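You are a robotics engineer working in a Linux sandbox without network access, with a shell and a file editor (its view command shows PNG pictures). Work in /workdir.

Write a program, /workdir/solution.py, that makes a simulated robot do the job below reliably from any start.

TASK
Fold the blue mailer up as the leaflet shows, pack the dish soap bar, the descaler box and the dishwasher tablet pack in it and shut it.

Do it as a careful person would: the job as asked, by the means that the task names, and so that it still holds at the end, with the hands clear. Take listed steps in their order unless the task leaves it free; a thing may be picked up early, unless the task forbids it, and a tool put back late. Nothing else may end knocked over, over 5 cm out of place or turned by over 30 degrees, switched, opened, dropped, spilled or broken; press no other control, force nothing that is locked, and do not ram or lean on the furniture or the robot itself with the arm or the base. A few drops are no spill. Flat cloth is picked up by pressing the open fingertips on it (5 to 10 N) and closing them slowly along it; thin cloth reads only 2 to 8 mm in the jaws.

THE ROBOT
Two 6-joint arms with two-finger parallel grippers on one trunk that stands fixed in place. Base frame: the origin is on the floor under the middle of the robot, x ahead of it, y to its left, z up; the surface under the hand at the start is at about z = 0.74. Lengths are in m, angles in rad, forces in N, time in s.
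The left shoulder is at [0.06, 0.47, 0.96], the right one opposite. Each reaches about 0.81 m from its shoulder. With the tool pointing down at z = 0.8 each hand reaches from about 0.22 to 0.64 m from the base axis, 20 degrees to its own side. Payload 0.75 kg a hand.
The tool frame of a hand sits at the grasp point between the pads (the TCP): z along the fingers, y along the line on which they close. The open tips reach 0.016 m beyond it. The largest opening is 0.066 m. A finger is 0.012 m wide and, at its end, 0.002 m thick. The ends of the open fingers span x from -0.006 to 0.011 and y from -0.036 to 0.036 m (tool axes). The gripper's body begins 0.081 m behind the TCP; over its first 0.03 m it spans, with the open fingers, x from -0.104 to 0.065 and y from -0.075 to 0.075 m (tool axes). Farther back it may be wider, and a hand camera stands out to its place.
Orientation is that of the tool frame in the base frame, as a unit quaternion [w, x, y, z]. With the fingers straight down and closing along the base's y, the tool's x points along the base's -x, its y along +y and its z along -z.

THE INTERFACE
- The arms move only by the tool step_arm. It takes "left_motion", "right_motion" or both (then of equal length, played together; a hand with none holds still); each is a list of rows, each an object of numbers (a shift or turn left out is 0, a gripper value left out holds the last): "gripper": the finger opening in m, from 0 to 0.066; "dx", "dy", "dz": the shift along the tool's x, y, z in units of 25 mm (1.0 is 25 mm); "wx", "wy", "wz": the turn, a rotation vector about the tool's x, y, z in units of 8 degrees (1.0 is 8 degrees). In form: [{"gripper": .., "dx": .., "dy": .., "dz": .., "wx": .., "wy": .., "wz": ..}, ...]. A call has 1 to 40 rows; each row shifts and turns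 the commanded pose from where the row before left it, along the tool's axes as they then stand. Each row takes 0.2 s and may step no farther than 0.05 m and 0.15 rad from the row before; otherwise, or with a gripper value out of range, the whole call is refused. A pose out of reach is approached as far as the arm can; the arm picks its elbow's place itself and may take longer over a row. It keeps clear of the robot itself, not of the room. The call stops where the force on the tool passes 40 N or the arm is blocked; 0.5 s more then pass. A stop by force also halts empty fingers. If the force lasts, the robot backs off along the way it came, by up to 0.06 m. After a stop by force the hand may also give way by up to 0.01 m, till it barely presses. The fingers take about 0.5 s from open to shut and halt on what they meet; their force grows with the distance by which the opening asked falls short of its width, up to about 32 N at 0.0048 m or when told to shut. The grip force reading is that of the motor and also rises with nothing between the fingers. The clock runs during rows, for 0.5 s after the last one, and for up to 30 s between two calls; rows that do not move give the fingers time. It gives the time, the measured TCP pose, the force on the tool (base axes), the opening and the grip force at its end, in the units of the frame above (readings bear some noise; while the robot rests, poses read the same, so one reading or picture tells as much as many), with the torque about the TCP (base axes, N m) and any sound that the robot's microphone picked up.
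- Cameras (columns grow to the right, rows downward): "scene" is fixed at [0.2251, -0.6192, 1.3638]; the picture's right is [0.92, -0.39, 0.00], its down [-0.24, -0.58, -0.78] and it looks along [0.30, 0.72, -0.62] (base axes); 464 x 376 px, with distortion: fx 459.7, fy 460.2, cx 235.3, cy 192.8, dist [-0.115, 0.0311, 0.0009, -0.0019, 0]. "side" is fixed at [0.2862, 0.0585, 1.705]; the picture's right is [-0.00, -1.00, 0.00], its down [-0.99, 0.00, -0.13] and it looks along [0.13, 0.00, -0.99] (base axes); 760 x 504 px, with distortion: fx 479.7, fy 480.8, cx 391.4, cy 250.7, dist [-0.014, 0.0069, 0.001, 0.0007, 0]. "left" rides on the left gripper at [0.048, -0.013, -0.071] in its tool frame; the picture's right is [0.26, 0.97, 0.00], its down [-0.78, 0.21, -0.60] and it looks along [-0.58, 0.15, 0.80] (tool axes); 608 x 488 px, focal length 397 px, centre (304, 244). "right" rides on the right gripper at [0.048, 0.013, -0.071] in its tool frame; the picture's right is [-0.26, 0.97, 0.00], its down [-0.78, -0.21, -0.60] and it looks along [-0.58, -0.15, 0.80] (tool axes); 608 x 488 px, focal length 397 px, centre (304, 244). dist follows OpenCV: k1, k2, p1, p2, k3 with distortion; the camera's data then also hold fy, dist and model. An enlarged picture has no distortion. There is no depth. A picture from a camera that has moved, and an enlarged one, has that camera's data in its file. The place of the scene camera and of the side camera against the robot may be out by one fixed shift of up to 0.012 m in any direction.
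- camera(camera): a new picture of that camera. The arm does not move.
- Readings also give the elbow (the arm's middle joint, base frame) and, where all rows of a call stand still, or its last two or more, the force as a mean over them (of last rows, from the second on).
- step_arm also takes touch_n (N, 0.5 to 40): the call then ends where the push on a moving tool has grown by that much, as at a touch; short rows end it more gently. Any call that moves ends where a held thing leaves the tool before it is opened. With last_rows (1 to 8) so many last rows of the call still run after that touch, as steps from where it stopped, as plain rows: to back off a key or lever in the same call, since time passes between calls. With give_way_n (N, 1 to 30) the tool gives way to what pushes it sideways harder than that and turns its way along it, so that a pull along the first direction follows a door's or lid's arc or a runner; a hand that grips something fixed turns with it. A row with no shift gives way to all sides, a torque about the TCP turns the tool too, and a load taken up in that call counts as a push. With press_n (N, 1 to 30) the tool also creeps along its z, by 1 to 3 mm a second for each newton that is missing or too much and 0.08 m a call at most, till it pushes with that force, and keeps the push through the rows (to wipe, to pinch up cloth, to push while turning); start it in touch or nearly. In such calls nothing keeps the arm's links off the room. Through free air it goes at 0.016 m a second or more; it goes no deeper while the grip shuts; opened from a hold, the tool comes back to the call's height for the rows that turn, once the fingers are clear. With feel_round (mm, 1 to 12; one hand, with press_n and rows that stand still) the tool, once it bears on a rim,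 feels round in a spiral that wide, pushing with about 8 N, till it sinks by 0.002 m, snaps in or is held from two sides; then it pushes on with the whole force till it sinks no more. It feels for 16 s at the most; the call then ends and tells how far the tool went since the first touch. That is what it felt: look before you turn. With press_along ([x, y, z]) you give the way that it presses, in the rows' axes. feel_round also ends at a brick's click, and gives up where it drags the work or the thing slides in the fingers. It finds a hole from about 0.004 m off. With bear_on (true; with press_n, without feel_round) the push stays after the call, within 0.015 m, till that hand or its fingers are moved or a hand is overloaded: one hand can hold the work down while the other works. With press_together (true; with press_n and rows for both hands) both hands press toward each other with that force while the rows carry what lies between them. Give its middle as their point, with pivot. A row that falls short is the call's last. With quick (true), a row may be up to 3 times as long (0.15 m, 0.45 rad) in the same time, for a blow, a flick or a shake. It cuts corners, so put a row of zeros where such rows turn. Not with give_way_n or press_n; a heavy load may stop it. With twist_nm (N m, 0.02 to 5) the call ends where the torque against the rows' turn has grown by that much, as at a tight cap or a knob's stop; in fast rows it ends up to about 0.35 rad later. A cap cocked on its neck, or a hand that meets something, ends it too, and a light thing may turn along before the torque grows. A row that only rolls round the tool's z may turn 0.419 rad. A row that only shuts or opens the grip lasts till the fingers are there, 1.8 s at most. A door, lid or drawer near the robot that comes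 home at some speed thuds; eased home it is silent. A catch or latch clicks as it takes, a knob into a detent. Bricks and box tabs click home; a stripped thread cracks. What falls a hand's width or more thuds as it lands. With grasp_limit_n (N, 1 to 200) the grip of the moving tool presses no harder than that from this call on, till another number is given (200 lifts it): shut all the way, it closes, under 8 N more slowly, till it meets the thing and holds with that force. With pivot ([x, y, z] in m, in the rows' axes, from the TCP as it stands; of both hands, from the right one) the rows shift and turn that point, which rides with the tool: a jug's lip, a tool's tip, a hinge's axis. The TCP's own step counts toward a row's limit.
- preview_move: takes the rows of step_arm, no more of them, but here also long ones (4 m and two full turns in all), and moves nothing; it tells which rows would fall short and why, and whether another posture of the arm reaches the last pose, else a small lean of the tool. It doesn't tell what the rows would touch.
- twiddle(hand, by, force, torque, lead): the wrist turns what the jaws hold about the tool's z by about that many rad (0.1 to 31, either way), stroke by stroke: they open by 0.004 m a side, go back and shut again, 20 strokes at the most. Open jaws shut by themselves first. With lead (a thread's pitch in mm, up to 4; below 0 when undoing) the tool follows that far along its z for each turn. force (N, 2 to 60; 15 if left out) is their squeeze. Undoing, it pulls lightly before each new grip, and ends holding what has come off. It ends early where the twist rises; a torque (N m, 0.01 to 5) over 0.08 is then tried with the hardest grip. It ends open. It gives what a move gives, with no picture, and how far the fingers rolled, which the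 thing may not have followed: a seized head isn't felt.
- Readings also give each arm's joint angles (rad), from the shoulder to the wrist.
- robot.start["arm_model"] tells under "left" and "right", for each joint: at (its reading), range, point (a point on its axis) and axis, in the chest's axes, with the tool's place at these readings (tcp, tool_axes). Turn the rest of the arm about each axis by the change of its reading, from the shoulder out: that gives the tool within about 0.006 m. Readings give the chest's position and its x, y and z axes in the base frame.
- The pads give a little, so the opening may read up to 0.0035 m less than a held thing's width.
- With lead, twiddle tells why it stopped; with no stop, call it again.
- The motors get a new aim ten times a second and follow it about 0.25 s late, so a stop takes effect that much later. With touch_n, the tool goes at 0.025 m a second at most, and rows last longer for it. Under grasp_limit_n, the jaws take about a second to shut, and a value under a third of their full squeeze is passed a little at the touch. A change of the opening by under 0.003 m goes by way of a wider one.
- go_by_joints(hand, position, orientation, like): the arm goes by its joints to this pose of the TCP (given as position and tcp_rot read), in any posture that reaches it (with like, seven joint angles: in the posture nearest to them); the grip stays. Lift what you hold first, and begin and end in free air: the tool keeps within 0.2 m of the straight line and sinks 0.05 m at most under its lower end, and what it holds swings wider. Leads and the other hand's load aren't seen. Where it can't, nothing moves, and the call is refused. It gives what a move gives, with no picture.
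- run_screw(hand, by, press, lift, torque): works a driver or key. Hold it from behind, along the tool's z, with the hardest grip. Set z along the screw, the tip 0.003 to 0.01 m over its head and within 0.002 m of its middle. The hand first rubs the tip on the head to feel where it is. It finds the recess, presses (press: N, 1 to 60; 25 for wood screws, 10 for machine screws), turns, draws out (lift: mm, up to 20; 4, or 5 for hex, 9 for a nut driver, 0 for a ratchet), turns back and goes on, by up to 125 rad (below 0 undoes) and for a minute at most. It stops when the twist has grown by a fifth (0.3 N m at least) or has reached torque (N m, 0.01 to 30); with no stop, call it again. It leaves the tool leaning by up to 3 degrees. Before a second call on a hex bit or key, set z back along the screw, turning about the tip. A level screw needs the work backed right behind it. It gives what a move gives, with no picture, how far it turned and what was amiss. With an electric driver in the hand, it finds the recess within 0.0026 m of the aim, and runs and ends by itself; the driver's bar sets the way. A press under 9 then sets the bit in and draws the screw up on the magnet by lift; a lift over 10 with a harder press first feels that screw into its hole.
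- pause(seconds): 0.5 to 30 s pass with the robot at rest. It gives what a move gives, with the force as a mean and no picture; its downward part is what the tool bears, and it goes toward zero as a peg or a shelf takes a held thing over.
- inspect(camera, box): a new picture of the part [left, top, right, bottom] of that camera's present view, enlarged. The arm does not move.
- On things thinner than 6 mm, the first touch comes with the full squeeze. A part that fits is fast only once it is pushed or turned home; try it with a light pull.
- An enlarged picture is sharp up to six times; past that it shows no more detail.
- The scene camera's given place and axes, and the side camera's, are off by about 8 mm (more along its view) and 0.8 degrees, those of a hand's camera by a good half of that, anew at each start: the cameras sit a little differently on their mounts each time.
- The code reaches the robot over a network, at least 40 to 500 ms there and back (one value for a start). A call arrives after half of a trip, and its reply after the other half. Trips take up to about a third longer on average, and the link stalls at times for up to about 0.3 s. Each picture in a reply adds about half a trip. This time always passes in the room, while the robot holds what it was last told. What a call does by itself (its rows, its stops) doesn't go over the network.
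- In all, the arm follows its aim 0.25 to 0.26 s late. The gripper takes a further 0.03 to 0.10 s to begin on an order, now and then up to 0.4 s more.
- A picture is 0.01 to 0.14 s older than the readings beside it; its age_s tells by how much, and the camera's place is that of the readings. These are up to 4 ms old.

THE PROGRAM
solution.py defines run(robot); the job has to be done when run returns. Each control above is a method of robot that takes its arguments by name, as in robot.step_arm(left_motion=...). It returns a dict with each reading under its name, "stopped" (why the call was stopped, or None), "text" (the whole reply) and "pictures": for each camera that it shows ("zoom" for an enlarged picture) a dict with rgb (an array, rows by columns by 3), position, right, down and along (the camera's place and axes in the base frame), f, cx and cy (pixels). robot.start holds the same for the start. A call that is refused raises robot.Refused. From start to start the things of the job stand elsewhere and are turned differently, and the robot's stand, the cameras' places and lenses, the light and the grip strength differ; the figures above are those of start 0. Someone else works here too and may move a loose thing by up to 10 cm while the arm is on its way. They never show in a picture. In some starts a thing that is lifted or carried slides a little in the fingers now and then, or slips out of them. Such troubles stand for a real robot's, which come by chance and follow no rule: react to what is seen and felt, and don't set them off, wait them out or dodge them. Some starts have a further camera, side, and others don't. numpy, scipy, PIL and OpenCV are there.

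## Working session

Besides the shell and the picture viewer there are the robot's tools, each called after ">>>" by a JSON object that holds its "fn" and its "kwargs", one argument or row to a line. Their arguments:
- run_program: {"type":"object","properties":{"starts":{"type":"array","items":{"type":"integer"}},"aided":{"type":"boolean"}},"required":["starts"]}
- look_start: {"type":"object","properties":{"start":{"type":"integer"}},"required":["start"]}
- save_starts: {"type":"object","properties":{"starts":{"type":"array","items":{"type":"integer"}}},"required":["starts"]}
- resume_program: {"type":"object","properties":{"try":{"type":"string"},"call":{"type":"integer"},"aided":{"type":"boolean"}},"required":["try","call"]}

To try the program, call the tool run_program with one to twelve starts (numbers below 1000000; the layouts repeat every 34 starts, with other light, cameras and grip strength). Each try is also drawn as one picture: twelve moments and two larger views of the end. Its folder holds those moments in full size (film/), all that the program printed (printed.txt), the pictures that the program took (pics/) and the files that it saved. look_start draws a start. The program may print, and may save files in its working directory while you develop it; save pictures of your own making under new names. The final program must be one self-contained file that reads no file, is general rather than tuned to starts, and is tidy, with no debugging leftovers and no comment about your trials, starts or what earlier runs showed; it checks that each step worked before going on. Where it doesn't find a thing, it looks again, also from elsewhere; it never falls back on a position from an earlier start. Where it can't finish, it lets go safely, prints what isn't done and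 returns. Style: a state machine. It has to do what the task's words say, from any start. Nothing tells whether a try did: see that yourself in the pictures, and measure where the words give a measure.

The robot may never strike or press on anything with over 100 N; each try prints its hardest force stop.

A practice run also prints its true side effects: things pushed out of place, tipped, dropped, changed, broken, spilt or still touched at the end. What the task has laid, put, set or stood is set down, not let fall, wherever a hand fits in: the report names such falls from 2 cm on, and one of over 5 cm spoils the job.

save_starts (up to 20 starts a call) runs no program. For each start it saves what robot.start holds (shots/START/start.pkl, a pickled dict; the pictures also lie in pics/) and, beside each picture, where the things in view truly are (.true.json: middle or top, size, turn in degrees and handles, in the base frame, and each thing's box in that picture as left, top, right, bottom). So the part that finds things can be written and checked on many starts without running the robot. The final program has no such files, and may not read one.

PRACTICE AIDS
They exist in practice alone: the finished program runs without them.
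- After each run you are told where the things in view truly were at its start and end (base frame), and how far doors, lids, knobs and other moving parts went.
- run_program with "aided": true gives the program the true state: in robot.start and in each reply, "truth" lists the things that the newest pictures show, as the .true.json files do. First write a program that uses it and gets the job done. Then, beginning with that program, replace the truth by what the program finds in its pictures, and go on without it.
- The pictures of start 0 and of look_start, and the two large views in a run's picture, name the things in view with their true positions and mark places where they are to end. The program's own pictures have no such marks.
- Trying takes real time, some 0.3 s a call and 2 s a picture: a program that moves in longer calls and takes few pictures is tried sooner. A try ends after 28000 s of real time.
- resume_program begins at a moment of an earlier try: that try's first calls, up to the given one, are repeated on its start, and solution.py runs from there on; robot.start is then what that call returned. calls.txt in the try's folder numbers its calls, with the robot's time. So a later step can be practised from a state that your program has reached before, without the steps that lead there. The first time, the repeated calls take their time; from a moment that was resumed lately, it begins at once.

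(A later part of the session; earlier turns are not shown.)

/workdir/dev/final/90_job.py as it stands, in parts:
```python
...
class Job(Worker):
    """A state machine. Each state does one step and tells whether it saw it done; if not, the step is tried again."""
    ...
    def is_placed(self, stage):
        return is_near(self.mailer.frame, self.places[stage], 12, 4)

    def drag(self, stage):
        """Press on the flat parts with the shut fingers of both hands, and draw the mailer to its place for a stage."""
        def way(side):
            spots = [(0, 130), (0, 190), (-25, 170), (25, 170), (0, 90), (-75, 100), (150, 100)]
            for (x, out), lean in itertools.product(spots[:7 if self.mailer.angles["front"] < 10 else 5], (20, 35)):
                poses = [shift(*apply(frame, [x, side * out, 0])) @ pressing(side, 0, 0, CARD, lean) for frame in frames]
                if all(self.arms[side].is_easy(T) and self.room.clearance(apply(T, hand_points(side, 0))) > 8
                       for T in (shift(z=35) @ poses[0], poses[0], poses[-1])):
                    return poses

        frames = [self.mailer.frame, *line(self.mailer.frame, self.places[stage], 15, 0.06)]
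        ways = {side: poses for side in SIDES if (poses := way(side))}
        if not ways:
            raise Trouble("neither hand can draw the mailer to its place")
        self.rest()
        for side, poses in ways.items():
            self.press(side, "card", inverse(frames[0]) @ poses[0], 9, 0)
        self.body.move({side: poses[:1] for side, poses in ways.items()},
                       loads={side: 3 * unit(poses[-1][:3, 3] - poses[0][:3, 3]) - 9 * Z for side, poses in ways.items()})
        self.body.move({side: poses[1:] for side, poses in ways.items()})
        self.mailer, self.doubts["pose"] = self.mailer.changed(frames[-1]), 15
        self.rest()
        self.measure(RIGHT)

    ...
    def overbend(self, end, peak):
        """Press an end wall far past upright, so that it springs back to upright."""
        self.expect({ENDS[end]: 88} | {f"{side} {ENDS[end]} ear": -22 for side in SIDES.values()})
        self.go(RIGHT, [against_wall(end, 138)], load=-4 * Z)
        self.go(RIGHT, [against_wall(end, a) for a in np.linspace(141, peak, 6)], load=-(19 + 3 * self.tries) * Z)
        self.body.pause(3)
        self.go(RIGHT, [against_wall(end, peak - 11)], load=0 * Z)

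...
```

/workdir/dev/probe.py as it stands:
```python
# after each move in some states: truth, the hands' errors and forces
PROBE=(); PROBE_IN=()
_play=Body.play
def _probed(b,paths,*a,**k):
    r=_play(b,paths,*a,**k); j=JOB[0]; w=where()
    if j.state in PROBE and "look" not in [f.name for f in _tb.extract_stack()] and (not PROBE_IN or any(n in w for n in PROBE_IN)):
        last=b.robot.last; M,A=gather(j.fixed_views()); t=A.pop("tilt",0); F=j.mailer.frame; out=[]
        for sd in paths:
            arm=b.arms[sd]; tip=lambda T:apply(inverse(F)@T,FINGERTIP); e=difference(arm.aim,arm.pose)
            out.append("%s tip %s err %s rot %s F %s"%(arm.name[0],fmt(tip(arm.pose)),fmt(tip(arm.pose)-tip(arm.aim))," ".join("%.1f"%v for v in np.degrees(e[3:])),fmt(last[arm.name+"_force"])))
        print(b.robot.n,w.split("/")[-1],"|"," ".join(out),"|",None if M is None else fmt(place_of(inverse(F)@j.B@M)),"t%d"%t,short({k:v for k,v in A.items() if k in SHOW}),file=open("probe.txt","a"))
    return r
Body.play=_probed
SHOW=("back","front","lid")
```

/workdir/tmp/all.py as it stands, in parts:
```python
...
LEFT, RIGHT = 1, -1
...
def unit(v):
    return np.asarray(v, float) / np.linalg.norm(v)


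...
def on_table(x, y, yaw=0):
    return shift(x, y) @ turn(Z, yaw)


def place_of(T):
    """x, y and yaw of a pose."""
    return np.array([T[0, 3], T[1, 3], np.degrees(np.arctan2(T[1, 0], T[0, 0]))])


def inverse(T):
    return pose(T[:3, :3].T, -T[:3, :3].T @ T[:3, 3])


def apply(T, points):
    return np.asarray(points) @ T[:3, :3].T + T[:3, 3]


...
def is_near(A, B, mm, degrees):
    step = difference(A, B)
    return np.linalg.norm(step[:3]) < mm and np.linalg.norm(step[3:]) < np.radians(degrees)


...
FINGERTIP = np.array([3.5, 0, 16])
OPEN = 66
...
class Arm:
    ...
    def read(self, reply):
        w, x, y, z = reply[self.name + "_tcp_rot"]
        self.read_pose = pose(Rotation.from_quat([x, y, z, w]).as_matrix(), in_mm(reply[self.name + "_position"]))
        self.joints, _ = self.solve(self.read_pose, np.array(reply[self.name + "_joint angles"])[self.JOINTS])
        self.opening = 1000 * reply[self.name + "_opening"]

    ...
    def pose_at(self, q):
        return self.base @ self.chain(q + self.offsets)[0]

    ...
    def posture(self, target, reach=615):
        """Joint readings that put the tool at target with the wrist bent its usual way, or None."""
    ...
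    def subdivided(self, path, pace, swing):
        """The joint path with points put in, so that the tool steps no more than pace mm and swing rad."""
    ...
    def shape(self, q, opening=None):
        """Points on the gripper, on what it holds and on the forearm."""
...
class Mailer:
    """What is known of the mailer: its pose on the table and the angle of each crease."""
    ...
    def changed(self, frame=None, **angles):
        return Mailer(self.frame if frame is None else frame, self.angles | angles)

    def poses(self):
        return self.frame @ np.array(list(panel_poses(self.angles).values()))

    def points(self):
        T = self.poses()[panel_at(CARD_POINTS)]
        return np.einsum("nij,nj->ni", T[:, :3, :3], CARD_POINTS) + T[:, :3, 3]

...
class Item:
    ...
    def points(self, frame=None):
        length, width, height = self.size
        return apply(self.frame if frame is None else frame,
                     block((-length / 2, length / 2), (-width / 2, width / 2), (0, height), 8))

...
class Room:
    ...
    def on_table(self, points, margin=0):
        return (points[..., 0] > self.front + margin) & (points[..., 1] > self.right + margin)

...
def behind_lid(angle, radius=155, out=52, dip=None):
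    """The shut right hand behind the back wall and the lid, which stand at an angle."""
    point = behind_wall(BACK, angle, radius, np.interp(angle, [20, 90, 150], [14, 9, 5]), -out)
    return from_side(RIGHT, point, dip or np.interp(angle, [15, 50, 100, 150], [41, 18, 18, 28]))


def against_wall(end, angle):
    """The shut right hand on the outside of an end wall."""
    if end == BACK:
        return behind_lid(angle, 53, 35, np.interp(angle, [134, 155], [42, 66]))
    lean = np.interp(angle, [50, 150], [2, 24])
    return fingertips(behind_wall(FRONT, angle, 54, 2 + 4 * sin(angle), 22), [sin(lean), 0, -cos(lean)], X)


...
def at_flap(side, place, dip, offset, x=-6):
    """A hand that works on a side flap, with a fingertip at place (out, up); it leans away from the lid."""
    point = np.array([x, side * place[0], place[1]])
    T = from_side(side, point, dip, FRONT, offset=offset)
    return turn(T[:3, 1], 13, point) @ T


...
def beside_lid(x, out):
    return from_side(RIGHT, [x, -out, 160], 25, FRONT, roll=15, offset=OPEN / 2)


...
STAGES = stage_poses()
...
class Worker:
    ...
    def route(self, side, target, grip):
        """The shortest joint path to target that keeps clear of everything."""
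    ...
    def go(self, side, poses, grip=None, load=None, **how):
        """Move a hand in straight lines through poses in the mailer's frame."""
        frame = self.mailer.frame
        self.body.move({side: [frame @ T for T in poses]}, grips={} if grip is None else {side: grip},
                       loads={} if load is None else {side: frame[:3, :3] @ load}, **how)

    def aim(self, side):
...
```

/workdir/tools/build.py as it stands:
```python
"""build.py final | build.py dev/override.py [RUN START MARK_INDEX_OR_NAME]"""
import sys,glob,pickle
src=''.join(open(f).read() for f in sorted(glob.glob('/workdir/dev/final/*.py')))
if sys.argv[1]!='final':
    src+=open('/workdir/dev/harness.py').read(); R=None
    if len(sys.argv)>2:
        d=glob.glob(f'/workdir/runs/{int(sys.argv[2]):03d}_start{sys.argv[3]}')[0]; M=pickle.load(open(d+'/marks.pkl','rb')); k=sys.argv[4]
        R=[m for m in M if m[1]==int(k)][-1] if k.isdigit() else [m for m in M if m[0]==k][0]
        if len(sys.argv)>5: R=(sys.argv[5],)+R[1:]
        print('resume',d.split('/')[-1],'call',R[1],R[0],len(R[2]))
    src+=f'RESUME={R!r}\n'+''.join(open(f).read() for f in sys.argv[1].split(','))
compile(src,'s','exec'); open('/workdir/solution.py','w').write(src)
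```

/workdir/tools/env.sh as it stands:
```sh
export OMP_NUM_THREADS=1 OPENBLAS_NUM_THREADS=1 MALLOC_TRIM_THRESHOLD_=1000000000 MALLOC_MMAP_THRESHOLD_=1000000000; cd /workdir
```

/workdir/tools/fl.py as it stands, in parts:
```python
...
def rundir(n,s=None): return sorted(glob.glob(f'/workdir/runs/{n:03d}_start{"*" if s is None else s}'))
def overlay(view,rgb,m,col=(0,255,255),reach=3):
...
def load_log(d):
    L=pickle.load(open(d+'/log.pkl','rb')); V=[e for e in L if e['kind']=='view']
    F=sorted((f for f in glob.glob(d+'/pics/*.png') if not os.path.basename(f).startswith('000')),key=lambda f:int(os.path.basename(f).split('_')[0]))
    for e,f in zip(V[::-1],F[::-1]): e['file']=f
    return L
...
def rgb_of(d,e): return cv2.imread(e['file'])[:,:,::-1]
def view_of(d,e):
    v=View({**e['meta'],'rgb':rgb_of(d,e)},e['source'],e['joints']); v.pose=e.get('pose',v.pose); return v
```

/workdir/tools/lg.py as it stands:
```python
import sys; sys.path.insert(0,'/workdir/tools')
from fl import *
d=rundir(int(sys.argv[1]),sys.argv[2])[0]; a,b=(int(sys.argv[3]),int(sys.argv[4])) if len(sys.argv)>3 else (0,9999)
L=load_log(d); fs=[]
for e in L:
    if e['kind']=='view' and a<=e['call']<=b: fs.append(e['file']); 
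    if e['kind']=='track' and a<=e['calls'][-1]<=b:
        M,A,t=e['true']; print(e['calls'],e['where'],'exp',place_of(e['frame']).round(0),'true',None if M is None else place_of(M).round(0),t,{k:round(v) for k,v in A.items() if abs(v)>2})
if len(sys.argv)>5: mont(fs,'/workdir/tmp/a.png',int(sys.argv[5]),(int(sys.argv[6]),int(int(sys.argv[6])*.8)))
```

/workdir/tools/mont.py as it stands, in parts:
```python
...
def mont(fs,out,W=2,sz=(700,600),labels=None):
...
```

```bash
cd /workdir; . tools/env.sh; grep  "drag:14[23][91]\|drag:1431" runs/067_start6/probe.txt | head -4;  grep  "drag:14[23][91]\|drag:1431" runs/067_start0/probe.txt | head -2; cat >> tools/fl.py <<'EOF'
def load_job(d,call=None):
    import zlib
    M=pickle.load(open(d+'/marks.pkl','rb')); m=M[-1] if call is None else [m for m in M if m[1]==call or m[0]==call][-1]
    def un(o):
        if type(o) is tuple and len(o)==3 and isinstance(o[0],str) and o[0]=='@':
            x=object.__new__(globals()[o[1]]); x.__dict__.update(un(o[2])); return x
        if type(o) is dict: return {k:un(v) for k,v in o.items()}
        if type(o) is list: return [un(v) for v in o]
        return o
    return un(pickle.loads(zlib.decompress(m[2])))
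EOF
cat > tmp/q.py <<'EOF'
exec(open('/workdir/tools/fl.py').read())
for s in (0,6,22):
    j=load_job(rundir(67,s)[0]); print(s,{k:place_of(v) for k,v in j.places.items()})
j=load_job(rundir(67,0)[0]); a=j.arms[RIGHT]; print(np.degrees(a.limits).T, np.degrees(a.offsets))
for F in (j.places['standing'],on_table(361,4,4)):
  for T in (behind_lid(27,out=165),behind_lid(17,out=160),behind_lid(17),behind_lid(27),behind_lid(35),behind_lid(45),behind_lid(55),behind_lid(75)):
    q=a.posture(F@T); print(None if q is None else np.degrees(q), np.linalg.norm(apply(inverse(a.base)@F@T,-200*Z)-a.points[1]).round())
EOF
python3 tmp/q.py
```

```text
102 drag:1429 | l tip 3 134 5 err 3 4 0 rot 0.6 -1.0 -0.8 F 0 -2 14 r tip 0 -128 5 err 0 2 1 rot 0.1 -0.5 0.9 F -6 -3 12 | 1 -0 -0 t0 
105 drag:1431 | l tip -115 131 5 err -0 8 0 rot 1.0 -0.5 -0.9 F 5 -2 7 r tip 40 -88 5 err -0 -3 1 rot -0.4 -0.4 0.4 F -7 -3 14 | -24 23 28 t0 
163 drag:1429 | l tip 0 130 5 err 0 -0 0 rot 0.4 -0.6 -1.0 F 2 1 16 r tip 2 -128 5 err 2 2 1 rot 0.1 -0.6 0.7 F -6 -4 14 | 1 -1 0 t0 
166 drag:1431 | l tip -34 134 5 err 0 1 0 rot 0.6 -0.4 -1.1 F 6 -3 6 r tip 6 -124 5 err 0 0 1 rot -0.1 -0.7 0.3 F -5 -3 13 | -8 3 6 t0 
107 drag:1429 | l tip 0 128 6 err 0 -2 2 rot 0.2 -0.9 -1.7 F -8 1 17 r tip -2 -131 5 err -2 -1 1 rot -0.2 -0.0 0.7 F 1 -8 16 | 0 -2 -0 t0 
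110 drag:1431 | l tip 69 169 6 err 4 2 2 rot 0.9 -1.1 -1.1 F -3 -2 7 r tip -29 -71 5 err -8 8 1 rot -0.1 0.2 1.4 F -2 -3 5 | 21 42 -16 t0 
0 {'left': array([365.,  10.,   0.]), 'closing': array([365.,  10.,   0.]), 'standing': array([355.,  10.,   0.]), 'lifting': array([355.,  10.,   0.]), 'right': array([365.,  10.,   0.])}
6 {'left': array([365.,  10.,   0.]), 'closing': array([365.,  10.,   0.]), 'standing': array([345.,  10.,   0.]), 'lifting': array([345.,  10.,   0.]), 'right': array([365.,  10.,   0.])}
22 {'left': array([365.,  10.,   0.]), 'closing': array([365.,  10.,   0.]), 'standing': array([345.,  10.,   0.]), 'lifting': array([345.,  10.,   0.]), 'right': array([365.,  10.,   0.])}
[[-175. -104.    2. -175. -105. -175.]
 [ 175.   70.  178.  175.  126.  175.]] [-0.2 -0.1 -0.1  0.6 -2.3  2.9]
[ 15.3  51.9  75.2  68.8  62.2 -29.7] 514.0
[ 17.2  55.   70.1  61.3  59.  -23.1] 528.0
[27.7 63.7 51.6 57.5 56.  -7.3] 569.0
[ 26.7  59.6  58.9  67.4  56.3 -16. ] 554.0
[ 26.2  56.5  64.9  75.4  57.4 -23.1] 541.0
[ 26.   52.9  72.4  85.1  59.7 -31.8] 522.0
[ 26.5  48.6  79.5  90.6  60.9 -37. ] 502.0
[ 29.2  38.9  93.2  94.8  59.  -41.8] 458.0
[ 15.4  57.6  63.2  64.2  67.7 -24.6] 545.0
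[ 17.2  61.   57.5  56.8  65.3 -18.5] 557.0
None 591.0
[ 26.5  65.5  46.6  62.9  62.5 -11. ] 577.0
[ 25.9  61.7  54.   70.6  62.6 -17.9] 564.0
[ 25.5  57.4  62.9  80.   64.  -26.6] 545.0
[ 25.9  52.6  71.2  85.4  64.7 -32.1] 525.0
[ 28.   42.1  86.7  89.3  62.8 -37.7] 479.0
```

```bash
cd /workdir; . tools/env.sh; python3 - <<'EOF'
p='dev/final/90_job.py'; s=open(p).read()
s=s.replace('''        return is_near(self.mailer.frame, self.places[stage], 12, 4)
''','''        frame = self.mailer.frame
        return is_near(frame, self.places[stage], 12, 4) and all(
            self.arms[side].posture(frame @ T) is not None for side, T, _ in STAGES[stage])
''')
s=s.replace('@ poses[0], 9, 0)','@ poses[0], 14, 0)').replace("{side: 3 * unit(poses[-1][:3, 3] - poses[0][:3, 3]) - 9 * Z for","{side: 4 * unit(poses[-1][:3, 3] - poses[0][:3, 3]) - 14 * Z for")
s=s.replace('''        self.go(RIGHT, [against_wall(end, 138)], load=-4 * Z)
        self.go(RIGHT, [against_wall(end, a) for a in np.linspace(141, peak, 6)], load=-(19 + 3 * self.tries) * Z)
''','''        push = -unit([0.3 * end, 0, 1])
        self.go(RIGHT, [against_wall(end, 138)], load=4 * push)
        self.go(RIGHT, [against_wall(end, a) for a in np.linspace(141, peak, 6)], load=(19 + 3 * self.tries) * push)
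''')
open(p,'w').write(s)
EOF
cat > dev/t.py <<'EOF'
PROBE=("stand the back wall up","stand the front wall up"); PROBE_IN=("overbend",); Job.TRIES=2
EOF
python3 tools/build.py dev/aid.py,dev/probe.py,dev/t.py
```

```text
(no output)
```

>>> {"fn": "run_program", "kwargs": {
  "starts": [0,6,22],
  "aided": true
}}

```text
start 0: the program ran to its end; ended at 350 s after 235 calls; force stops 2, the hardest at 40 N; side effects: none; picture: runs/068_start0/film.png
truly, at the start (base frame, m): blue mailer middle [0.348, -0.039, 0.741], turned -71.0 degrees; dish soap bar middle [0.389, 0.256, 0.749], turned -152.0 degrees; blue mailer inside top [0.352, -0.038, 0.743], turned -71.0 degrees; descaler box middle [0.56, 0.254, 0.748], turned -131.0 degrees; dishwasher tablet pack middle [0.512, -0.218, 0.748], turned -144.0 degrees; blue mailer left back ear middle [0.386, 0.08, 0.741], turned to 0.0 degrees (shut 90.0, open 0.0); vent tube middle [0.422, 0.375, 0.8], turned -90.0 degrees; blue mailer left inner wall middle [0.287, 0.134, 0.741], turned to -0.0 degrees (shut 90.0, open 0.0); blue mailer left lid wing middle [0.459, 0.1, 0.741], turned to 0.0 degrees (shut 90.0, open 0.0); blue mailer left wall top middle [0.298, 0.102, 0.741], turned to -0.0 degrees (shut 90.0, open 0.0); blue mailer left outer wall middle [0.31, 0.069, 0.741], turned to -0.0 degrees (shut 90.0, open 0.0); vent tube middle [0.492, 0.375, 0.8], turned -90.0 degrees; blue mailer back wall middle [0.421, -0.014, 0.741], turned to -0.0 degrees (shut 90.0, open 0.0); blue mailer lid middle [0.492, 0.011, 0.741], turned to -0.0 degrees (shut 90.0, open 0.0); blue mailer left front ear middle [0.244, 0.03, 0.741], turned to -0.0 degrees (shut 90.0, open 0.0); blue mailer front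 wall middle [0.275, -0.065, 0.741], turned to 0.0 degrees (shut 90.0, open 0.0)
truly, at the end (base frame, m): blue mailer middle [0.346, 0.015, 0.741], turned -92.0 degrees; dish soap bar middle [0.36, 0.299, 0.749], turned 180.0 degrees; blue mailer inside top [0.35, 0.015, 0.743], turned -92.0 degrees; descaler box middle [0.588, 0.271, 0.748], turned -155.0 degrees; dishwasher tablet pack middle [0.508, -0.284, 0.748], turned 180.0 degrees; blue mailer left outer wall middle [0.35, 0.13, 0.741], turned to -0.0 degrees (shut 90.0, open 0.0); blue mailer back wall middle [0.423, 0.012, 0.742], turned to 0.0 degrees (shut 90.0, open 0.0); blue mailer left back ear middle [0.425, 0.112, 0.742], turned to 0.1 degrees (shut 90.0, open 0.0); blue mailer right front ear middle [0.267, -0.082, 0.744], turned to 5.7 degrees (shut 90.0, open 0.0); blue mailer front wall middle [0.269, 0.017, 0.742], turned to 0.1 degrees (shut 90.0, open 0.0); blue mailer left front ear middle [0.274, 0.117, 0.742], turned to 0.2 degrees (shut 90.0, open 0.0); blue mailer left wall top middle [0.351, 0.164, 0.742], turned to 0.7 degrees (shut 90.0, open 0.0); blue mailer right outer wall middle [0.342, -0.1, 0.742], turned to 0.1 degrees (shut 90.0, open 0.0); blue mailer right wall top middle [0.34, -0.135, 0.742], turned to 0.5 degrees (shut 90.0, open 0.0); blue mailer right inner wall middle [0.339, -0.169, 0.742], turned to -0.0 degrees (shut 90.0, open 0.0); blue mailer left inner wall middle [0.352, 0.198, 0.742], turned to -0.0 degrees (shut 90.0, open 0.0)
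truly, parts that move: blue mailer left back ear turns from 90 (shut) to 0 (open) degrees: 0 at the start, 0 to 0.1 on the way, 0.1 at the end; blue mailer left inner wall turns from 90 (shut) to 0 (open) degrees: -0 at the start, -0 to -0 on the way, -0 at the end; blue mailer left lid wing turns from 90 (shut) to 0 (open) degrees: 0 at the start, 0 to 0.2 on the way, 0.2 at the end; blue mailer left wall top turns from 90 (shut) to 0 (open) degrees: -0 at the start, -0 to 1 on the way, 0.7 at the end; blue mailer left outer wall turns from 90 (shut) to 0 (open) degrees: -0 at the start, -0.1 to 0.4 on the way, -0 at the end; blue mailer back wall turns from 90 (shut) to 0 (open) degrees: -0 at the start, -0 to -0 on the way, 0 at the end; blue mailer lid turns from 90 (shut) to 0 (open) degrees: -0 at the start, -0 to -0 on the way, -0 at the end; blue mailer left front ear turns from 90 (shut) to 0 (open) degrees: -0 at the start, -0 to 0.2 on the way, 0.2 at the end
survey table #0   cal [3, 6, 1, 1] 349 -40 19 true 348 -39 19
lay blank straight #30      ok 351 10 1  
calibrate #99   cal [11, 14, 2, 2] 353 11 1 true 351 10 1
lift front wall #157    STOP 180 step:1311/lift_wall:1499 stopped in row 5 (left hand): the force on the tool passed its limit at 40 N (the readings are from after the stop); the commanded pose is now the measured one
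lift the front wall: a move was stopped: stopped in row 5 (left hand): the force on the tool passed its limit at 40 N (the readings are from after the stop); the commanded pose is now the measured one
     FAILED 350 14 -2  rfe6
lift front wall #192    STOP 212 step:1311/lift_wall:1493 stopped in row 2 (right hand): the force on the tool passed its limit at 40 N (the readings are from after the stop); the commanded pose is now the measured one
lift the front wall: a move was stopped: stopped in row 2 (right hand): the force on the tool passed its limit at 40 N (the readings are from after the stop); the commanded pose is now the measured one
     FAILED 346 15 -2  rfe6
Not done: lift the front wall, lift the back wall, stand the back wall up, stand the front wall up, fold the right ears in, raise the right wall, lock the right wall, fold the left ears in, raise the left wall, lock the left wall, set the box down, pack the descaler box, pack the tablet pack, pack the soap bar, fold the left wing, fold the right wing, shut the lid
calls 235 time 349.3

start 6: the program ran to its end; ended at 2070 s after 1090 calls; force stops 1, the hardest at 40 N; side effects: none; picture: runs/068_start6/film.png
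truly, at the start (base frame, m): blue mailer middle [0.365, -0.029, 0.741], turned -127.0 degrees; dish soap bar middle [0.316, 0.228, 0.749], turned 21.0 degrees; blue mailer inside top [0.368, -0.032, 0.743], turned -127.0 degrees; descaler box middle [0.515, 0.229, 0.748], turned -91.0 degrees; dishwasher tablet pack middle [0.52, -0.316, 0.748], turned -39.0 degrees; blue mailer left front ear middle [0.365, 0.096, 0.741], turned to -0.0 degrees (shut 90.0, open 0.0); blue mailer front wall middle [0.304, 0.017, 0.741], turned to 0.0 degrees (shut 90.0, open 0.0); blue mailer left outer wall middle [0.434, 0.063, 0.741], turned to -0.0 degrees (shut 90.0, open 0.0); blue mailer left wall top middle [0.455, 0.091, 0.741], turned to -0.0 degrees (shut 90.0, open 0.0); blue mailer left inner wall middle [0.476, 0.118, 0.741], turned to -0.0 degrees (shut 90.0, open 0.0); blue mailer left back ear middle [0.485, 0.005, 0.741], turned to 0.0 degrees (shut 90.0, open 0.0); vent tube middle [0.422, 0.375, 0.8], turned -90.0 degrees; blue mailer right front ear middle [0.245, -0.063, 0.741], turned to -0.0 degrees (shut 90.0, open 0.0); blue mailer back wall middle [0.427, -0.076, 0.741], turned to -0.0 degrees (shut 90.0, open 0.0); blue mailer right outer wall middle [0.296, -0.121, 0.741], turned to -0.0 degrees (shut 90.0, open 0.0); blue mailer right wall top middle [0.275, -0.149, 0.741], turned to -0.0 degrees (shut 90.0, open 0.0)
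truly, at the end (base frame, m): blue mailer middle [0.37, 0.007, 0.741], turned -89.0 degrees; dish soap bar middle [0.33, 0.298, 0.749], turned 2.0 degrees; blue mailer inside top [0.374, 0.007, 0.743], turned -89.0 degrees; descaler box middle [0.602, 0.222, 0.748], turned 180.0 degrees; dishwasher tablet pack middle [0.52, -0.316, 0.748], turned -39.0 degrees; blue mailer right wall top middle [0.372, -0.073, 0.805], turned to 80.6 degrees (shut 90.0, open 0.0); blue mailer right front ear middle [0.345, -0.074, 0.772], turned to 89.3 degrees (shut 90.0, open 0.0); blue mailer right lid wing middle [0.432, -0.086, 0.847], turned to 0.9 degrees (shut 90.0, open 0.0); blue mailer right outer wall middle [0.372, -0.077, 0.773], turned to 89.6 degrees (shut 90.0, open 0.0); blue mailer right inner wall middle [0.372, -0.069, 0.775], turned to 98.7 degrees (shut 90.0, open 0.0); blue mailer right back ear middle [0.402, -0.072, 0.774], turned to 89.3 degrees (shut 90.0, open 0.0); blue mailer front wall middle [0.323, 0.006, 0.773], turned to 87.8 degrees (shut 90.0, open 0.0); blue mailer tuck flap middle [0.44, 0.009, 0.918], turned to -0.0 degrees (shut 90.0, open 0.0); blue mailer lid middle [0.43, 0.008, 0.847], turned to 0.6 degrees (shut 90.0, open 0.0); blue mailer back wall middle [0.42, 0.008, 0.773], turned to 81.8 degrees (shut 90.0, open 0.0); blue mailer left wall top middle [0.368, 0.087, 0.805], turned to 80.5 degrees (shut 90.0, open 0.0)
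truly, parts that move: blue mailer left front ear turns from 90 (shut) to 0 (open) degrees: -0 at the start, -57 to 135.9 on the way, 89.3 at the end; blue mailer front wall turns from 90 (shut) to 0 (open) degrees: 0 at the start, 0 to 157.2 on the way, 87.8 at the end; blue mailer left outer wall turns from 90 (shut) to 0 (open) degrees: -0 at the start, -0.2 to 90.3 on the way, 89.6 at the end; blue mailer left wall top turns from 90 (shut) to 0 (open) degrees: -0 at the start, -0 to 90.9 on the way, 80.5 at the end; blue mailer left inner wall turns from 90 (shut) to 0 (open) degrees: -0 at the start, -0.1 to 109.4 on the way, 98.7 at the end; blue mailer left back ear turns from 90 (shut) to 0 (open) degrees: 0 at the start, -28 to 145.2 on the way, 89.3 at the end; blue mailer right front ear turns from 90 (shut) to 0 (open) degrees: -0 at the start, -57 to 139.8 on the way, 89.3 at the end; blue mailer back wall turns from 90 (shut) to 0 (open) degrees: -0 at the start, -0 to 148.7 on the way, 81.8 at the end
survey table #0   cal [3, 6, 0, 1] 363 -28 -37 true 365 -29 -37
lay blank straight #30      FAILED 359 4 -8  
lay blank straight #127      ok 351 9 -2  
calibrate #153   cal [11, 14, 2, 2] 350 10 -2 true 351 9 -2
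lift front wall #211    STOP 232 step:1311/lift_wall:1499 stopped in row 5 (left hand): the force on the tool passed its limit at 40 N (the readings are from after the stop); the commanded pose is now the measured one
lift the front wall: a move was stopped: stopped in row 5 (left hand): the force on the tool passed its limit at 40 N (the readings are from after the stop); the commanded pose is now the measured one
     FAILED 349 12 -6  
lift front wall #244      ok 345 8 0  fr49 rfe14
lift back wall #308      ok 344 9 0  ba31 fr49 rbe14 rfe14
stand back wall up #332      ok 311 2 -13  ba86 lbe-11 rbe-8 rfe14
stand front wall up #371      ok 345 13 -1  ba83 fr90 lbe-11 lfe-28 rfe-28
fold right ears in #432      ok 366 7 -2  ba78 fr89 lbe-11 lfe-25 rbe76 rfe77
raise right wall #478      ok 368 12 -1  ba76 fr89 lbe-11 lfe-24 rfe84 rt26
lock right wall #491    heard 501 step:1311/lock_side:1608 click
     ok 369 11 -1  ba82 fr88 lbe-11 lfe-24 rfe89 ri99 rt80
fold left ears in #510      ok 367 8 1 t2 ba82 fr89 lbe80 lfe75 rbe89 rfe89 ri99 ro90 rt80
raise left wall #546      ok 367 7 1  ba82 fr88 lfe83 lt26 rbe89 rfe89 ri99 ro90 rt80
lock left wall #559    heard 564 step:1311/lock_side:1608 click
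     ok 369 8 0 t1 ba82 fr88 lfe89 li99 lt80 rbe89 rfe89 ri99 ro90 rt80
set box down #573 pack descaler box #573 pack the descaler box: no hand got over the descaler box
     FAILED 370 7 1  ba82 fr88 lt80 rbe89 rfe89 ri99 ro90 rt81
pack descaler box #827 pack the descaler box: no hand got over the descaler box
     FAILED 370 7 1  ba82 fr88 lfe89 lt80 rbe89 rfe89 ri99 ro90 rt81
Not done: pack the descaler box, pack the tablet pack, pack the soap bar, fold the left wing, fold the right wing, shut the lid
calls 1090 time 2067.6

start 22: the program ran to its end; ended at 641 s after 417 calls; force stops 0; side effects: none; picture: runs/068_start22/film.png
truly, at the start (base frame, m): blue mailer middle [0.305, 0.025, 0.741], turned -91.0 degrees; dish soap bar middle [0.287, 0.337, 0.749], turned -31.0 degrees; blue mailer inside top [0.309, 0.025, 0.743], turned -91.0 degrees; descaler box middle [0.521, 0.192, 0.748], turned -110.0 degrees; dishwasher tablet pack middle [0.476, -0.189, 0.748], turned -54.0 degrees; vent tube middle [0.442, 0.425, 0.8], turned -90.0 degrees; vent tube middle [0.372, 0.425, 0.8], turned -90.0 degrees; vent tube middle [0.512, 0.425, 0.8], turned -90.0 degrees; blue mailer right wall top middle [0.303, -0.125, 0.741], turned to -0.0 degrees (shut 90.0, open 0.0); blue mailer right outer wall middle [0.304, -0.09, 0.741], turned to -0.0 degrees (shut 90.0, open 0.0); blue mailer right back ear middle [0.379, -0.075, 0.741], turned to 0.0 degrees (shut 90.0, open 0.0); blue mailer right inner wall middle [0.303, -0.159, 0.741], turned to -0.0 degrees (shut 90.0, open 0.0); blue mailer right front ear middle [0.229, -0.074, 0.741], turned to -0.0 degrees (shut 90.0, open 0.0); blue mailer right lid wing middle [0.456, -0.071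, 0.741], turned to 0.0 degrees (shut 90.0, open 0.0); blue mailer back wall middle [0.382, 0.024, 0.741], turned to -0.0 degrees (shut 90.0, open 0.0); blue mailer front wall middle [0.228, 0.026, 0.741], turned to 0.0 degrees (shut 90.0, open 0.0)
truly, at the end (base frame, m): blue mailer middle [0.358, 0.011, 0.741], turned -90.0 degrees; dish soap bar middle [0.287, 0.337, 0.749], turned -31.0 degrees; blue mailer inside top [0.362, 0.011, 0.743], turned -90.0 degrees; descaler box middle [0.463, 0.301, 0.748], turned 178.0 degrees; dishwasher tablet pack middle [0.481, -0.288, 0.748], turned 0.0 degrees; blue mailer left front ear middle [0.305, 0.11, 0.771], turned to -13.7 degrees (shut 90.0, open 0.0); blue mailer front wall middle [0.309, 0.011, 0.773], turned to 84.7 degrees (shut 90.0, open 0.0); blue mailer left lid wing middle [0.417, 0.106, 0.847], turned to -0.0 degrees (shut 90.0, open 0.0); blue mailer left outer wall middle [0.358, 0.126, 0.742], turned to 0.7 degrees (shut 90.0, open 0.0); blue mailer left back ear middle [0.41, 0.11, 0.771], turned to -8.0 degrees (shut 90.0, open 0.0); blue mailer lid middle [0.417, 0.011, 0.848], turned to 0.9 degrees (shut 90.0, open 0.0); blue mailer left wall top middle [0.358, 0.161, 0.742], turned to 1.0 degrees (shut 90.0, open 0.0); blue mailer back wall middle [0.407, 0.011, 0.773], turned to 82.4 degrees (shut 90.0, open 0.0); blue mailer right front ear middle [0.328, -0.074, 0.773], turned to 74.0 degrees (shut 90.0, open 0.0); blue mailer right lid wing middle [0.416, -0.084, 0.847], turned to -0.0 degrees (shut 90.0, open 0.0); blue mailer right inner wall middle [0.357, -0.163, 0.781], turned to 0.7 degrees (shut 90.0, open 0.0)
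truly, parts that move: blue mailer right wall top turns from 90 (shut) to 0 (open) degrees: -0 at the start, -0 to 51.9 on the way, 21.9 at the end; blue mailer right outer wall turns from 90 (shut) to 0 (open) degrees: -0 at the start, -0.2 to 90.2 on the way, 15.1 at the end; blue mailer right back ear turns from 90 (shut) to 0 (open) degrees: 0 at the start, -24.6 to 134.5 on the way, 71.7 at the end; blue mailer right inner wall turns from 90 (shut) to 0 (open) degrees: -0 at the start, -0 to 14.1 on the way, 0.7 at the end; blue mailer right front ear turns from 90 (shut) to 0 (open) degrees: -0 at the start, -34.4 to 136.8 on the way, 74 at the end; blue mailer right lid wing turns from 90 (shut) to 0 (open) degrees: 0 at the start, -1 to 1.3 on the way, -0 at the end; blue mailer back wall turns from 90 (shut) to 0 (open) degrees: -0 at the start, -0 to 147.3 on the way, 82.4 at the end; blue mailer front wall turns from 90 (shut) to 0 (open) degrees: 0 at the start, 0 to 150.9 on the way, 84.7 at the end
survey table #0   cal [4, 3, 1, 1] 303 26 -1 true 305 25 -1
lay blank straight #30      ok 345 9 0  
calibrate #84   cal [13, 14, 2, 2] 344 10 0 true 345 9 0
lift front wall #146      ok 346 10 0  fr48 rfe15
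lift back wall #182      ok 346 11 1  ba30 fr48 rbe13 rfe15
stand back wall up #206      ok 310 4 -13  ba84 lbe-8 rbe-4 rfe14
stand front wall up #245      ok 357 12 1  ba78 fr86 lbe-8 lfe-14 rfe-14
fold right ears in #307      ok 357 11 1  ba75 fr85 lbe-8 lfe-14 rbe72 rfe74
raise right wall #343      ok 358 15 0  ba73 fr85 lbe-8 lfe-14 rfe80 rt23
lock right wall #356      FAILED 359 12 0  ba82 fr85 lbe-8 lfe-14 rfe74 rt22
lock right wall #381      FAILED 358 11 0  ba82 fr85 lbe-8 lfe-14 rfe74 rt22
Not done: lock the right wall, fold the left ears in, raise the left wall, lock the left wall, set the box down, pack the descaler box, pack the tablet pack, pack the soap bar, fold the left wing, fold the right wing, shut the lid
calls 417 time 641.1
```

```bash
cd /workdir; . tools/env.sh; sed -n '1493p;1499p' solution.py; cat runs/068_start22/probe.txt | head -8; sed -n '175,182p' runs/068_start0/calls.txt; python3 tools/lg.py 68 22 340 381 5 380
```

```text
        self.go(RIGHT, [finger(EAR_END, 1)] * 2, load=7 * Y - 3 * Z)
        self.go(RIGHT, [under(4, 101), under(3, 86)], pace=7, load=2 * Y)
230 overbend:1512 | r tip 13 -36 41 err 3 -1 -0 rot 0.1 -0.3 0.1 F 3 -1 2 | 0 -1 0 t0 ba136
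233 overbend:1513 | r tip -5 -38 23 err -4 -3 -4 rot -1.1 -0.1 1.0 F 6 -5 19 | -25 -4 -9 t0 ba142
237 overbend:1515 | r tip 6 -34 35 err 1 1 -0 rot -0.1 -0.2 0.1 F 3 2 -3 | -26 -4 -10 t0 ba117
292 overbend:1512 | r tip -6 21 40 err 3 -1 -1 rot -0.0 -0.0 -0.4 F -2 1 4 | 9 3 4 t0 ba78 fr134
295 overbend:1513 | r tip -0 21 30 err -1 -1 1 rot 0.8 1.2 -1.3 F -9 -3 22 | 9 3 4 t0 ba78 fr145
299 overbend:1515 | r tip -6 21 37 err -1 -1 -2 rot -0.2 0.2 -0.5 F -1 0 -2 | 9 3 4 t0 ba78 fr135
175 290.1 s step_arm
176 291.0 s step_arm
177 292.7 s step_arm
178 293.9 s step_arm
179 295.5 s step_arm
180 297.1 s step_arm
181 298.2 s step_arm
182 299.6 s step_arm
[339, 341, 342, 343] step:1311/fold_ears:1558 exp [356.  12.   1.] true [357.  11.   1.] 0 {'left front ear': -14, 'front': 85, 'back': 75, 'left back ear': -8, 'right front ear': 74, 'right back ear': 72}
[352, 354, 355, 356] step:1311/raise_side:1580 exp [356.  12.   1.] true [358.  15.   0.] 0 {'left front ear': -14, 'front': 85, 'right top': 23, 'back': 73, 'left back ear': -8, 'right front ear': 80}
[377, 379, 380, 381] step:1311/lock_side:1617 exp [357.  16.   0.] true [359.  12.   0.] 0 {'left front ear': -14, 'front': 85, 'back': 82, 'left back ear': -8, 'right top': 22, 'right front ear': 74}
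```

View /workdir/tmp/a.png

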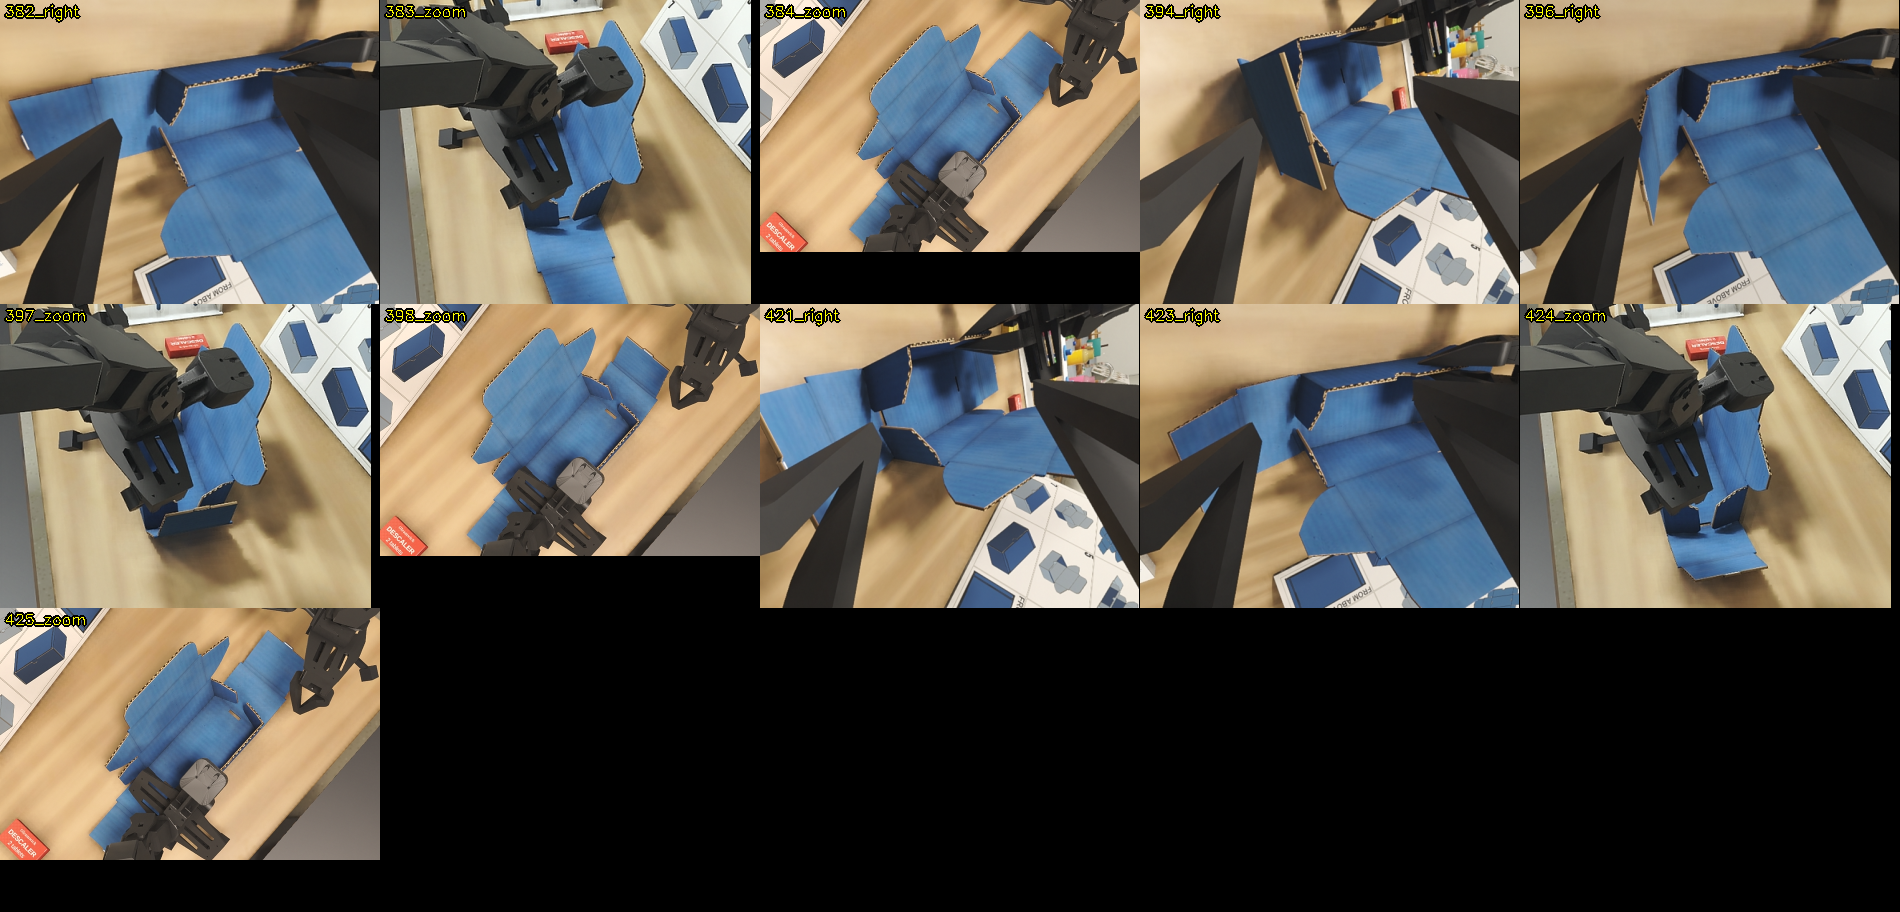

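```bash
cd /workdir; . tools/env.sh; cat > tmp/q.py <<'EOF'
exec(open('/workdir/tools/fl.py').read())
for s,c in ((22,356),(6,491)):
    d=rundir(68,s)[0]; j=load_job(d,c); a=j.arms[RIGHT]; F=j.mailer.frame
    print({k:round(v) for k,v in j.mailer.angles.items() if 'right' in k})
    for name,A,B in (('to nudge',None,beside_lid(105,135)),('to roll',beside_lid(75,140),at_flap(RIGHT,(175,105),68,-OPEN/2))):
        if A is not None: a.goal=a.joints=a.posture(F@A)
        path=a.subdivided(j.route(RIGHT,F@B,OPEN),30,.11); print(name)
        for q in path[::2]+path[-1:]:
            T=inverse(F)@a.pose_at(q); P=a.shape(q,OPEN)
            print(apply(T,FINGERTIP+33*Y).round(),apply(T,FINGERTIP-33*Y).round(),[round(cKDTree(j.mailer.changed(**{'right outer':o}).points()).query(P)[0].min()) for o in (35,40,45,50,55)])
EOF
python3 tmp/q.py; sed -n '356,378p' runs/068_start22/calls.txt | tr '\n' ';'
```

```text
{'right outer': 50, 'right top': 23, 'right inner': 1, 'right back ear': 72, 'right front ear': 80, 'right wing': 0}
to nudge
[-83. -95. 167.] [ -73. -154.  139.] [55, 48, 43, 42, 43]
[-70. -92. 167.] [ -74. -152.  138.] [55, 48, 43, 41, 42]
[-57. -91. 166.] [ -75. -148.  138.] [55, 48, 43, 40, 41]
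[-43. -91. 166.] [ -74. -143.  139.] [58, 50, 43, 39, 39]
[-28. -92. 165.] [ -71. -137.  142.] [60, 52, 45, 39, 37]
[-14. -94. 163.] [ -66. -130.  146.] [65, 56, 47, 40, 36]
[ -0. -96. 162.] [ -59. -123.  151.] [70, 60, 51, 43, 36]
[  14. -100.  160.] [ -50. -116.  158.] [70, 66, 57, 47, 40]
[  27. -104.  159.] [ -39. -110.  165.] [60, 60, 60, 52, 43]
[  40. -108.  157.] [ -24. -105.  173.] [51, 51, 51, 48, 40]
[  52. -112.  156.] [  -8. -101.  182.] [42, 42, 42, 42, 40]
[  64. -117.  156.] [ 10. -99. 190.] [35, 35, 35, 35, 35]
[  76. -122.  156.] [ 31. -99. 198.] [32, 32, 32, 32, 32]
[  87. -127.  157.] [  53. -101.  207.] [33, 33, 33, 33, 33]
[  99. -132.  159.] [  76. -105.  214.] [39, 39, 39, 39, 39]
[ 105. -135.  160.] [  88. -108.  218.] [43, 43, 43, 43, 43]
to roll
[  74. -143.  165.] [  50. -116.  220.] [48, 48, 48, 48, 48]
[  72. -149.  174.] [  35. -125.  224.] [59, 59, 59, 59, 59]
[  69. -156.  184.] [  22. -136.  225.] [70, 70, 70, 70, 70]
[  66. -163.  193.] [  10. -149.  225.] [82, 82, 82, 82, 82]
[  62. -171.  202.] [   0. -163.  224.] [94, 94, 94, 93, 93]
[  58. -179.  210.] [  -7. -180.  223.] [106, 106, 104, 103, 103]
[  53. -189.  218.] [ -12. -199.  221.] [119, 117, 114, 113, 114]
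[  47. -199.  225.] [ -16. -219.  220.] [131, 127, 124, 124, 125]
[  42. -211.  231.] [ -17. -240.  219.] [140, 137, 135, 135, 137]
[  36. -223.  236.] [ -16. -261.  220.] [150, 147, 146, 146, 149]
[  30. -238.  242.] [ -13. -284.  222.] [161, 159, 158, 159, 162]
[  24. -254.  246.] [  -9. -307.  225.] [173, 171, 171, 172, 175]
[  18. -271.  251.] [  -4. -330.  231.] [186, 184, 185, 187, 191]
[  13. -290.  256.] [   2. -353.  238.] [200, 200, 201, 204, 208]
[   8. -310.  261.] [   7. -375.  248.] [217, 217, 219, 222, 227]
[   4. -299.  248.] [  18. -362.  235.] [200, 200, 202, 205, 210]
[  -1. -290.  236.] [  27. -348.  223.] [184, 184, 186, 189, 194]
[  -5. -282.  222.] [  35. -333.  211.] [168, 169, 171, 175, 180]
[  -9. -275.  209.] [  41. -316.  201.] [153, 154, 156, 160, 166]
[ -13. -270.  195.] [  46. -300.  191.] [139, 140, 143, 148, 154]
[ -15. -265.  181.] [  48. -283.  181.] [126, 128, 131, 137, 143]
[ -17. -261.  167.] [  49. -266.  172.] [114, 116, 121, 127, 134]
[ -18. -258.  153.] [  47. -250.  164.] [103, 106, 110, 115, 123]
[ -17. -255.  139.] [  43. -234.  155.] [86, 88, 92, 97, 105]
[ -16. -252.  127.] [  37. -220.  147.] [70, 71, 75, 81, 88]
[ -15. -249.  114.] [  30. -207.  138.] [55, 56, 59, 65, 73]
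[ -12. -246.  103.] [  21. -195.  129.] [42, 42, 45, 52, 61]
[ -10. -242.   93.] [  11. -186.  120.] [29, 29, 33, 41, 51]
[  -7. -238.   84.] [  -0. -178.  110.] [17, 17, 24, 34, 43]
[  -6. -236.   80.] [  -6. -175.  105.] [10, 13, 21, 31, 41]
{'right outer': 50, 'right top': 26, 'right inner': 1, 'right back ear': 76, 'right front ear': 84, 'right wing': 1}
to nudge
[-89. -96. 170.] [ -78. -155.  142.] [58, 52, 48, 48, 50]
[-76. -93. 170.] [ -79. -153.  141.] [57, 51, 47, 47, 48]
[-62. -92. 169.] [ -79. -149.  140.] [58, 51, 47, 45, 47]
[-47. -91. 168.] [ -78. -143.  142.] [59, 52, 47, 44, 45]
[-33. -92. 167.] [ -75. -137.  144.] [62, 54, 47, 43, 42]
[-18. -94. 166.] [ -70. -130.  148.] [65, 57, 49, 43, 40]
[ -3. -96. 164.] [ -63. -123.  154.] [70, 60, 52, 44, 39]
[ 11. -99. 163.] [ -53. -116.  160.] [66, 66, 56, 48, 41]
[  24. -103.  161.] [ -41. -110.  167.] [56, 56, 56, 52, 44]
[  37. -107.  159.] [ -27. -105.  175.] [46, 46, 46, 46, 40]
[  50. -112.  158.] [ -10. -101.  183.] [37, 37, 37, 37, 37]
[  63. -117.  157.] [  9. -99. 191.] [31, 31, 31, 31, 31]
[  75. -122.  157.] [ 30. -98. 199.] [29, 29, 29, 29, 29]
[  87. -127.  158.] [  52. -100.  207.] [33, 33, 33, 33, 33]
[  99. -132.  159.] [  76. -105.  214.] [40, 40, 40, 40, 40]
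[ 105. -135.  160.] [  88. -108.  218.] [45, 45, 45, 45, 45]
to roll
[  74. -143.  165.] [  50. -116.  220.] [44, 44, 44, 44, 44]
[  71. -149.  175.] [  34. -124.  224.] [56, 56, 56, 56, 56]
[  67. -155.  184.] [  20. -135.  226.] [67, 67, 67, 67, 67]
[  64. -162.  193.] [   8. -148.  226.] [79, 79, 79, 79, 79]
[  59. -170.  202.] [  -2. -162.  225.] [91, 91, 91, 91, 91]
[  54. -178.  210.] [ -10. -179.  223.] [103, 103, 103, 102, 103]
[  49. -187.  218.] [ -16. -197.  222.] [115, 115, 114, 113, 114]
[  43. -197.  225.] [ -20. -217.  220.] [128, 126, 124, 124, 125]
[  37. -208.  231.] [ -21. -238.  220.] [139, 136, 134, 135, 137]
[  31. -221.  237.] [ -20. -260.  220.] [149, 147, 146, 147, 149]
[  24. -235.  242.] [ -18. -282.  222.] [160, 158, 158, 159, 162]
[  18. -251.  247.] [ -14. -305.  226.] [172, 170, 171, 172, 176]
[  12. -268.  251.] [  -9. -327.  231.] [185, 184, 185, 187, 191]
[   7. -287.  256.] [  -3. -350.  238.] [199, 199, 201, 204, 208]
[   2. -307.  261.] [   3. -372.  248.] [216, 216, 219, 222, 227]
[  -2. -297.  249.] [  13. -359.  235.] [199, 200, 202, 206, 211]
[  -6. -287.  236.] [  23. -345.  223.] [183, 184, 186, 190, 195]
[ -10. -280.  223.] [  31. -330.  212.] [168, 168, 171, 175, 180]
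[ -14. -273.  209.] [  37. -314.  201.] [153, 154, 157, 161, 167]
[ -17. -268.  195.] [  42. -298.  191.] [139, 141, 144, 149, 155]
[ -19. -264.  181.] [  45. -281.  182.] [126, 129, 132, 138, 145]
[ -20. -260.  167.] [  45. -264.  173.] [115, 118, 122, 129, 136]
[ -21. -257.  153.] [  44. -248.  164.] [104, 106, 111, 117, 124]
[ -20. -254.  140.] [  40. -233.  156.] [87, 89, 93, 99, 107]
[ -18. -252.  127.] [  35. -219.  147.] [71, 72, 77, 83, 91]
[ -16. -249.  115.] [  28. -206.  139.] [56, 57, 61, 68, 76]
[ -13. -246.  104.] [  20. -195.  130.] [42, 43, 47, 55, 64]
[ -10. -242.   93.] [  10. -185.  120.] [29, 30, 36, 44, 54]
[  -7. -238.   84.] [  -1. -178.  110.] [17, 19, 27, 37, 47]
[  -6. -236.   80.] [  -6. -175.  105.] [11, 16, 25, 34, 44]
356 523.8 s inspect;357 530.7 s step_arm;358 531.8 s step_arm;359 534.2 s step_arm;360 535.8 s step_arm;361 544.5 s step_arm;362 548.6 s step_arm;363 552.4 s step_arm;364 554.4 s step_arm;365 555.4 s step_arm;366 556.3 s step_arm;367 557.8 s step_arm;368 559.6 s step_arm;369 560.5 s step_arm;370 561.5 s step_arm;371 562.7 s step_arm;372 563.8 s step_arm;373 564.8 s step_arm;374 566.3 s step_arm;375 567.8 s step_arm;376 574.7 s step_arm;377 574.8 s camera;378 577.4 s step_arm;
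```

```bash
cd /workdir; . tools/env.sh; cat > tmp/q.py <<'EOF'
exec(open('/workdir/tools/fl.py').read())
ims=[]
for s,c in ((22,356),(6,491)):
    d=rundir(68,s)[0]; L=load_log(d); t=[e for e in L if e['kind']=='track' and e['calls'][-1]==c][0]; m=Mailer(*t['result'])
    for e in L:
        if e['kind']=='view' and e['call'] in t['calls'][:3]:
            v=view_of(d,e); ims.append(overlay(v,rgb_of(d,e),m,reach=0))
mont(ims,'/workdir/tmp/a.png',3,(608,488))
EOF
python3 tmp/q.py; sed -n '492,503p' runs/068_start6/calls.txt | tr '\n' ';'
```

```text
492 888.0 s step_arm;493 889.4 s step_arm;494 892.0 s step_arm;495 893.9 s step_arm;496 902.9 s step_arm;497 907.4 s step_arm;498 911.6 s step_arm;499 914.4 s step_arm;500 916.1 s step_arm;501 917.8 s step_arm;502 919.3 s step_arm;503 920.5 s step_arm;
```

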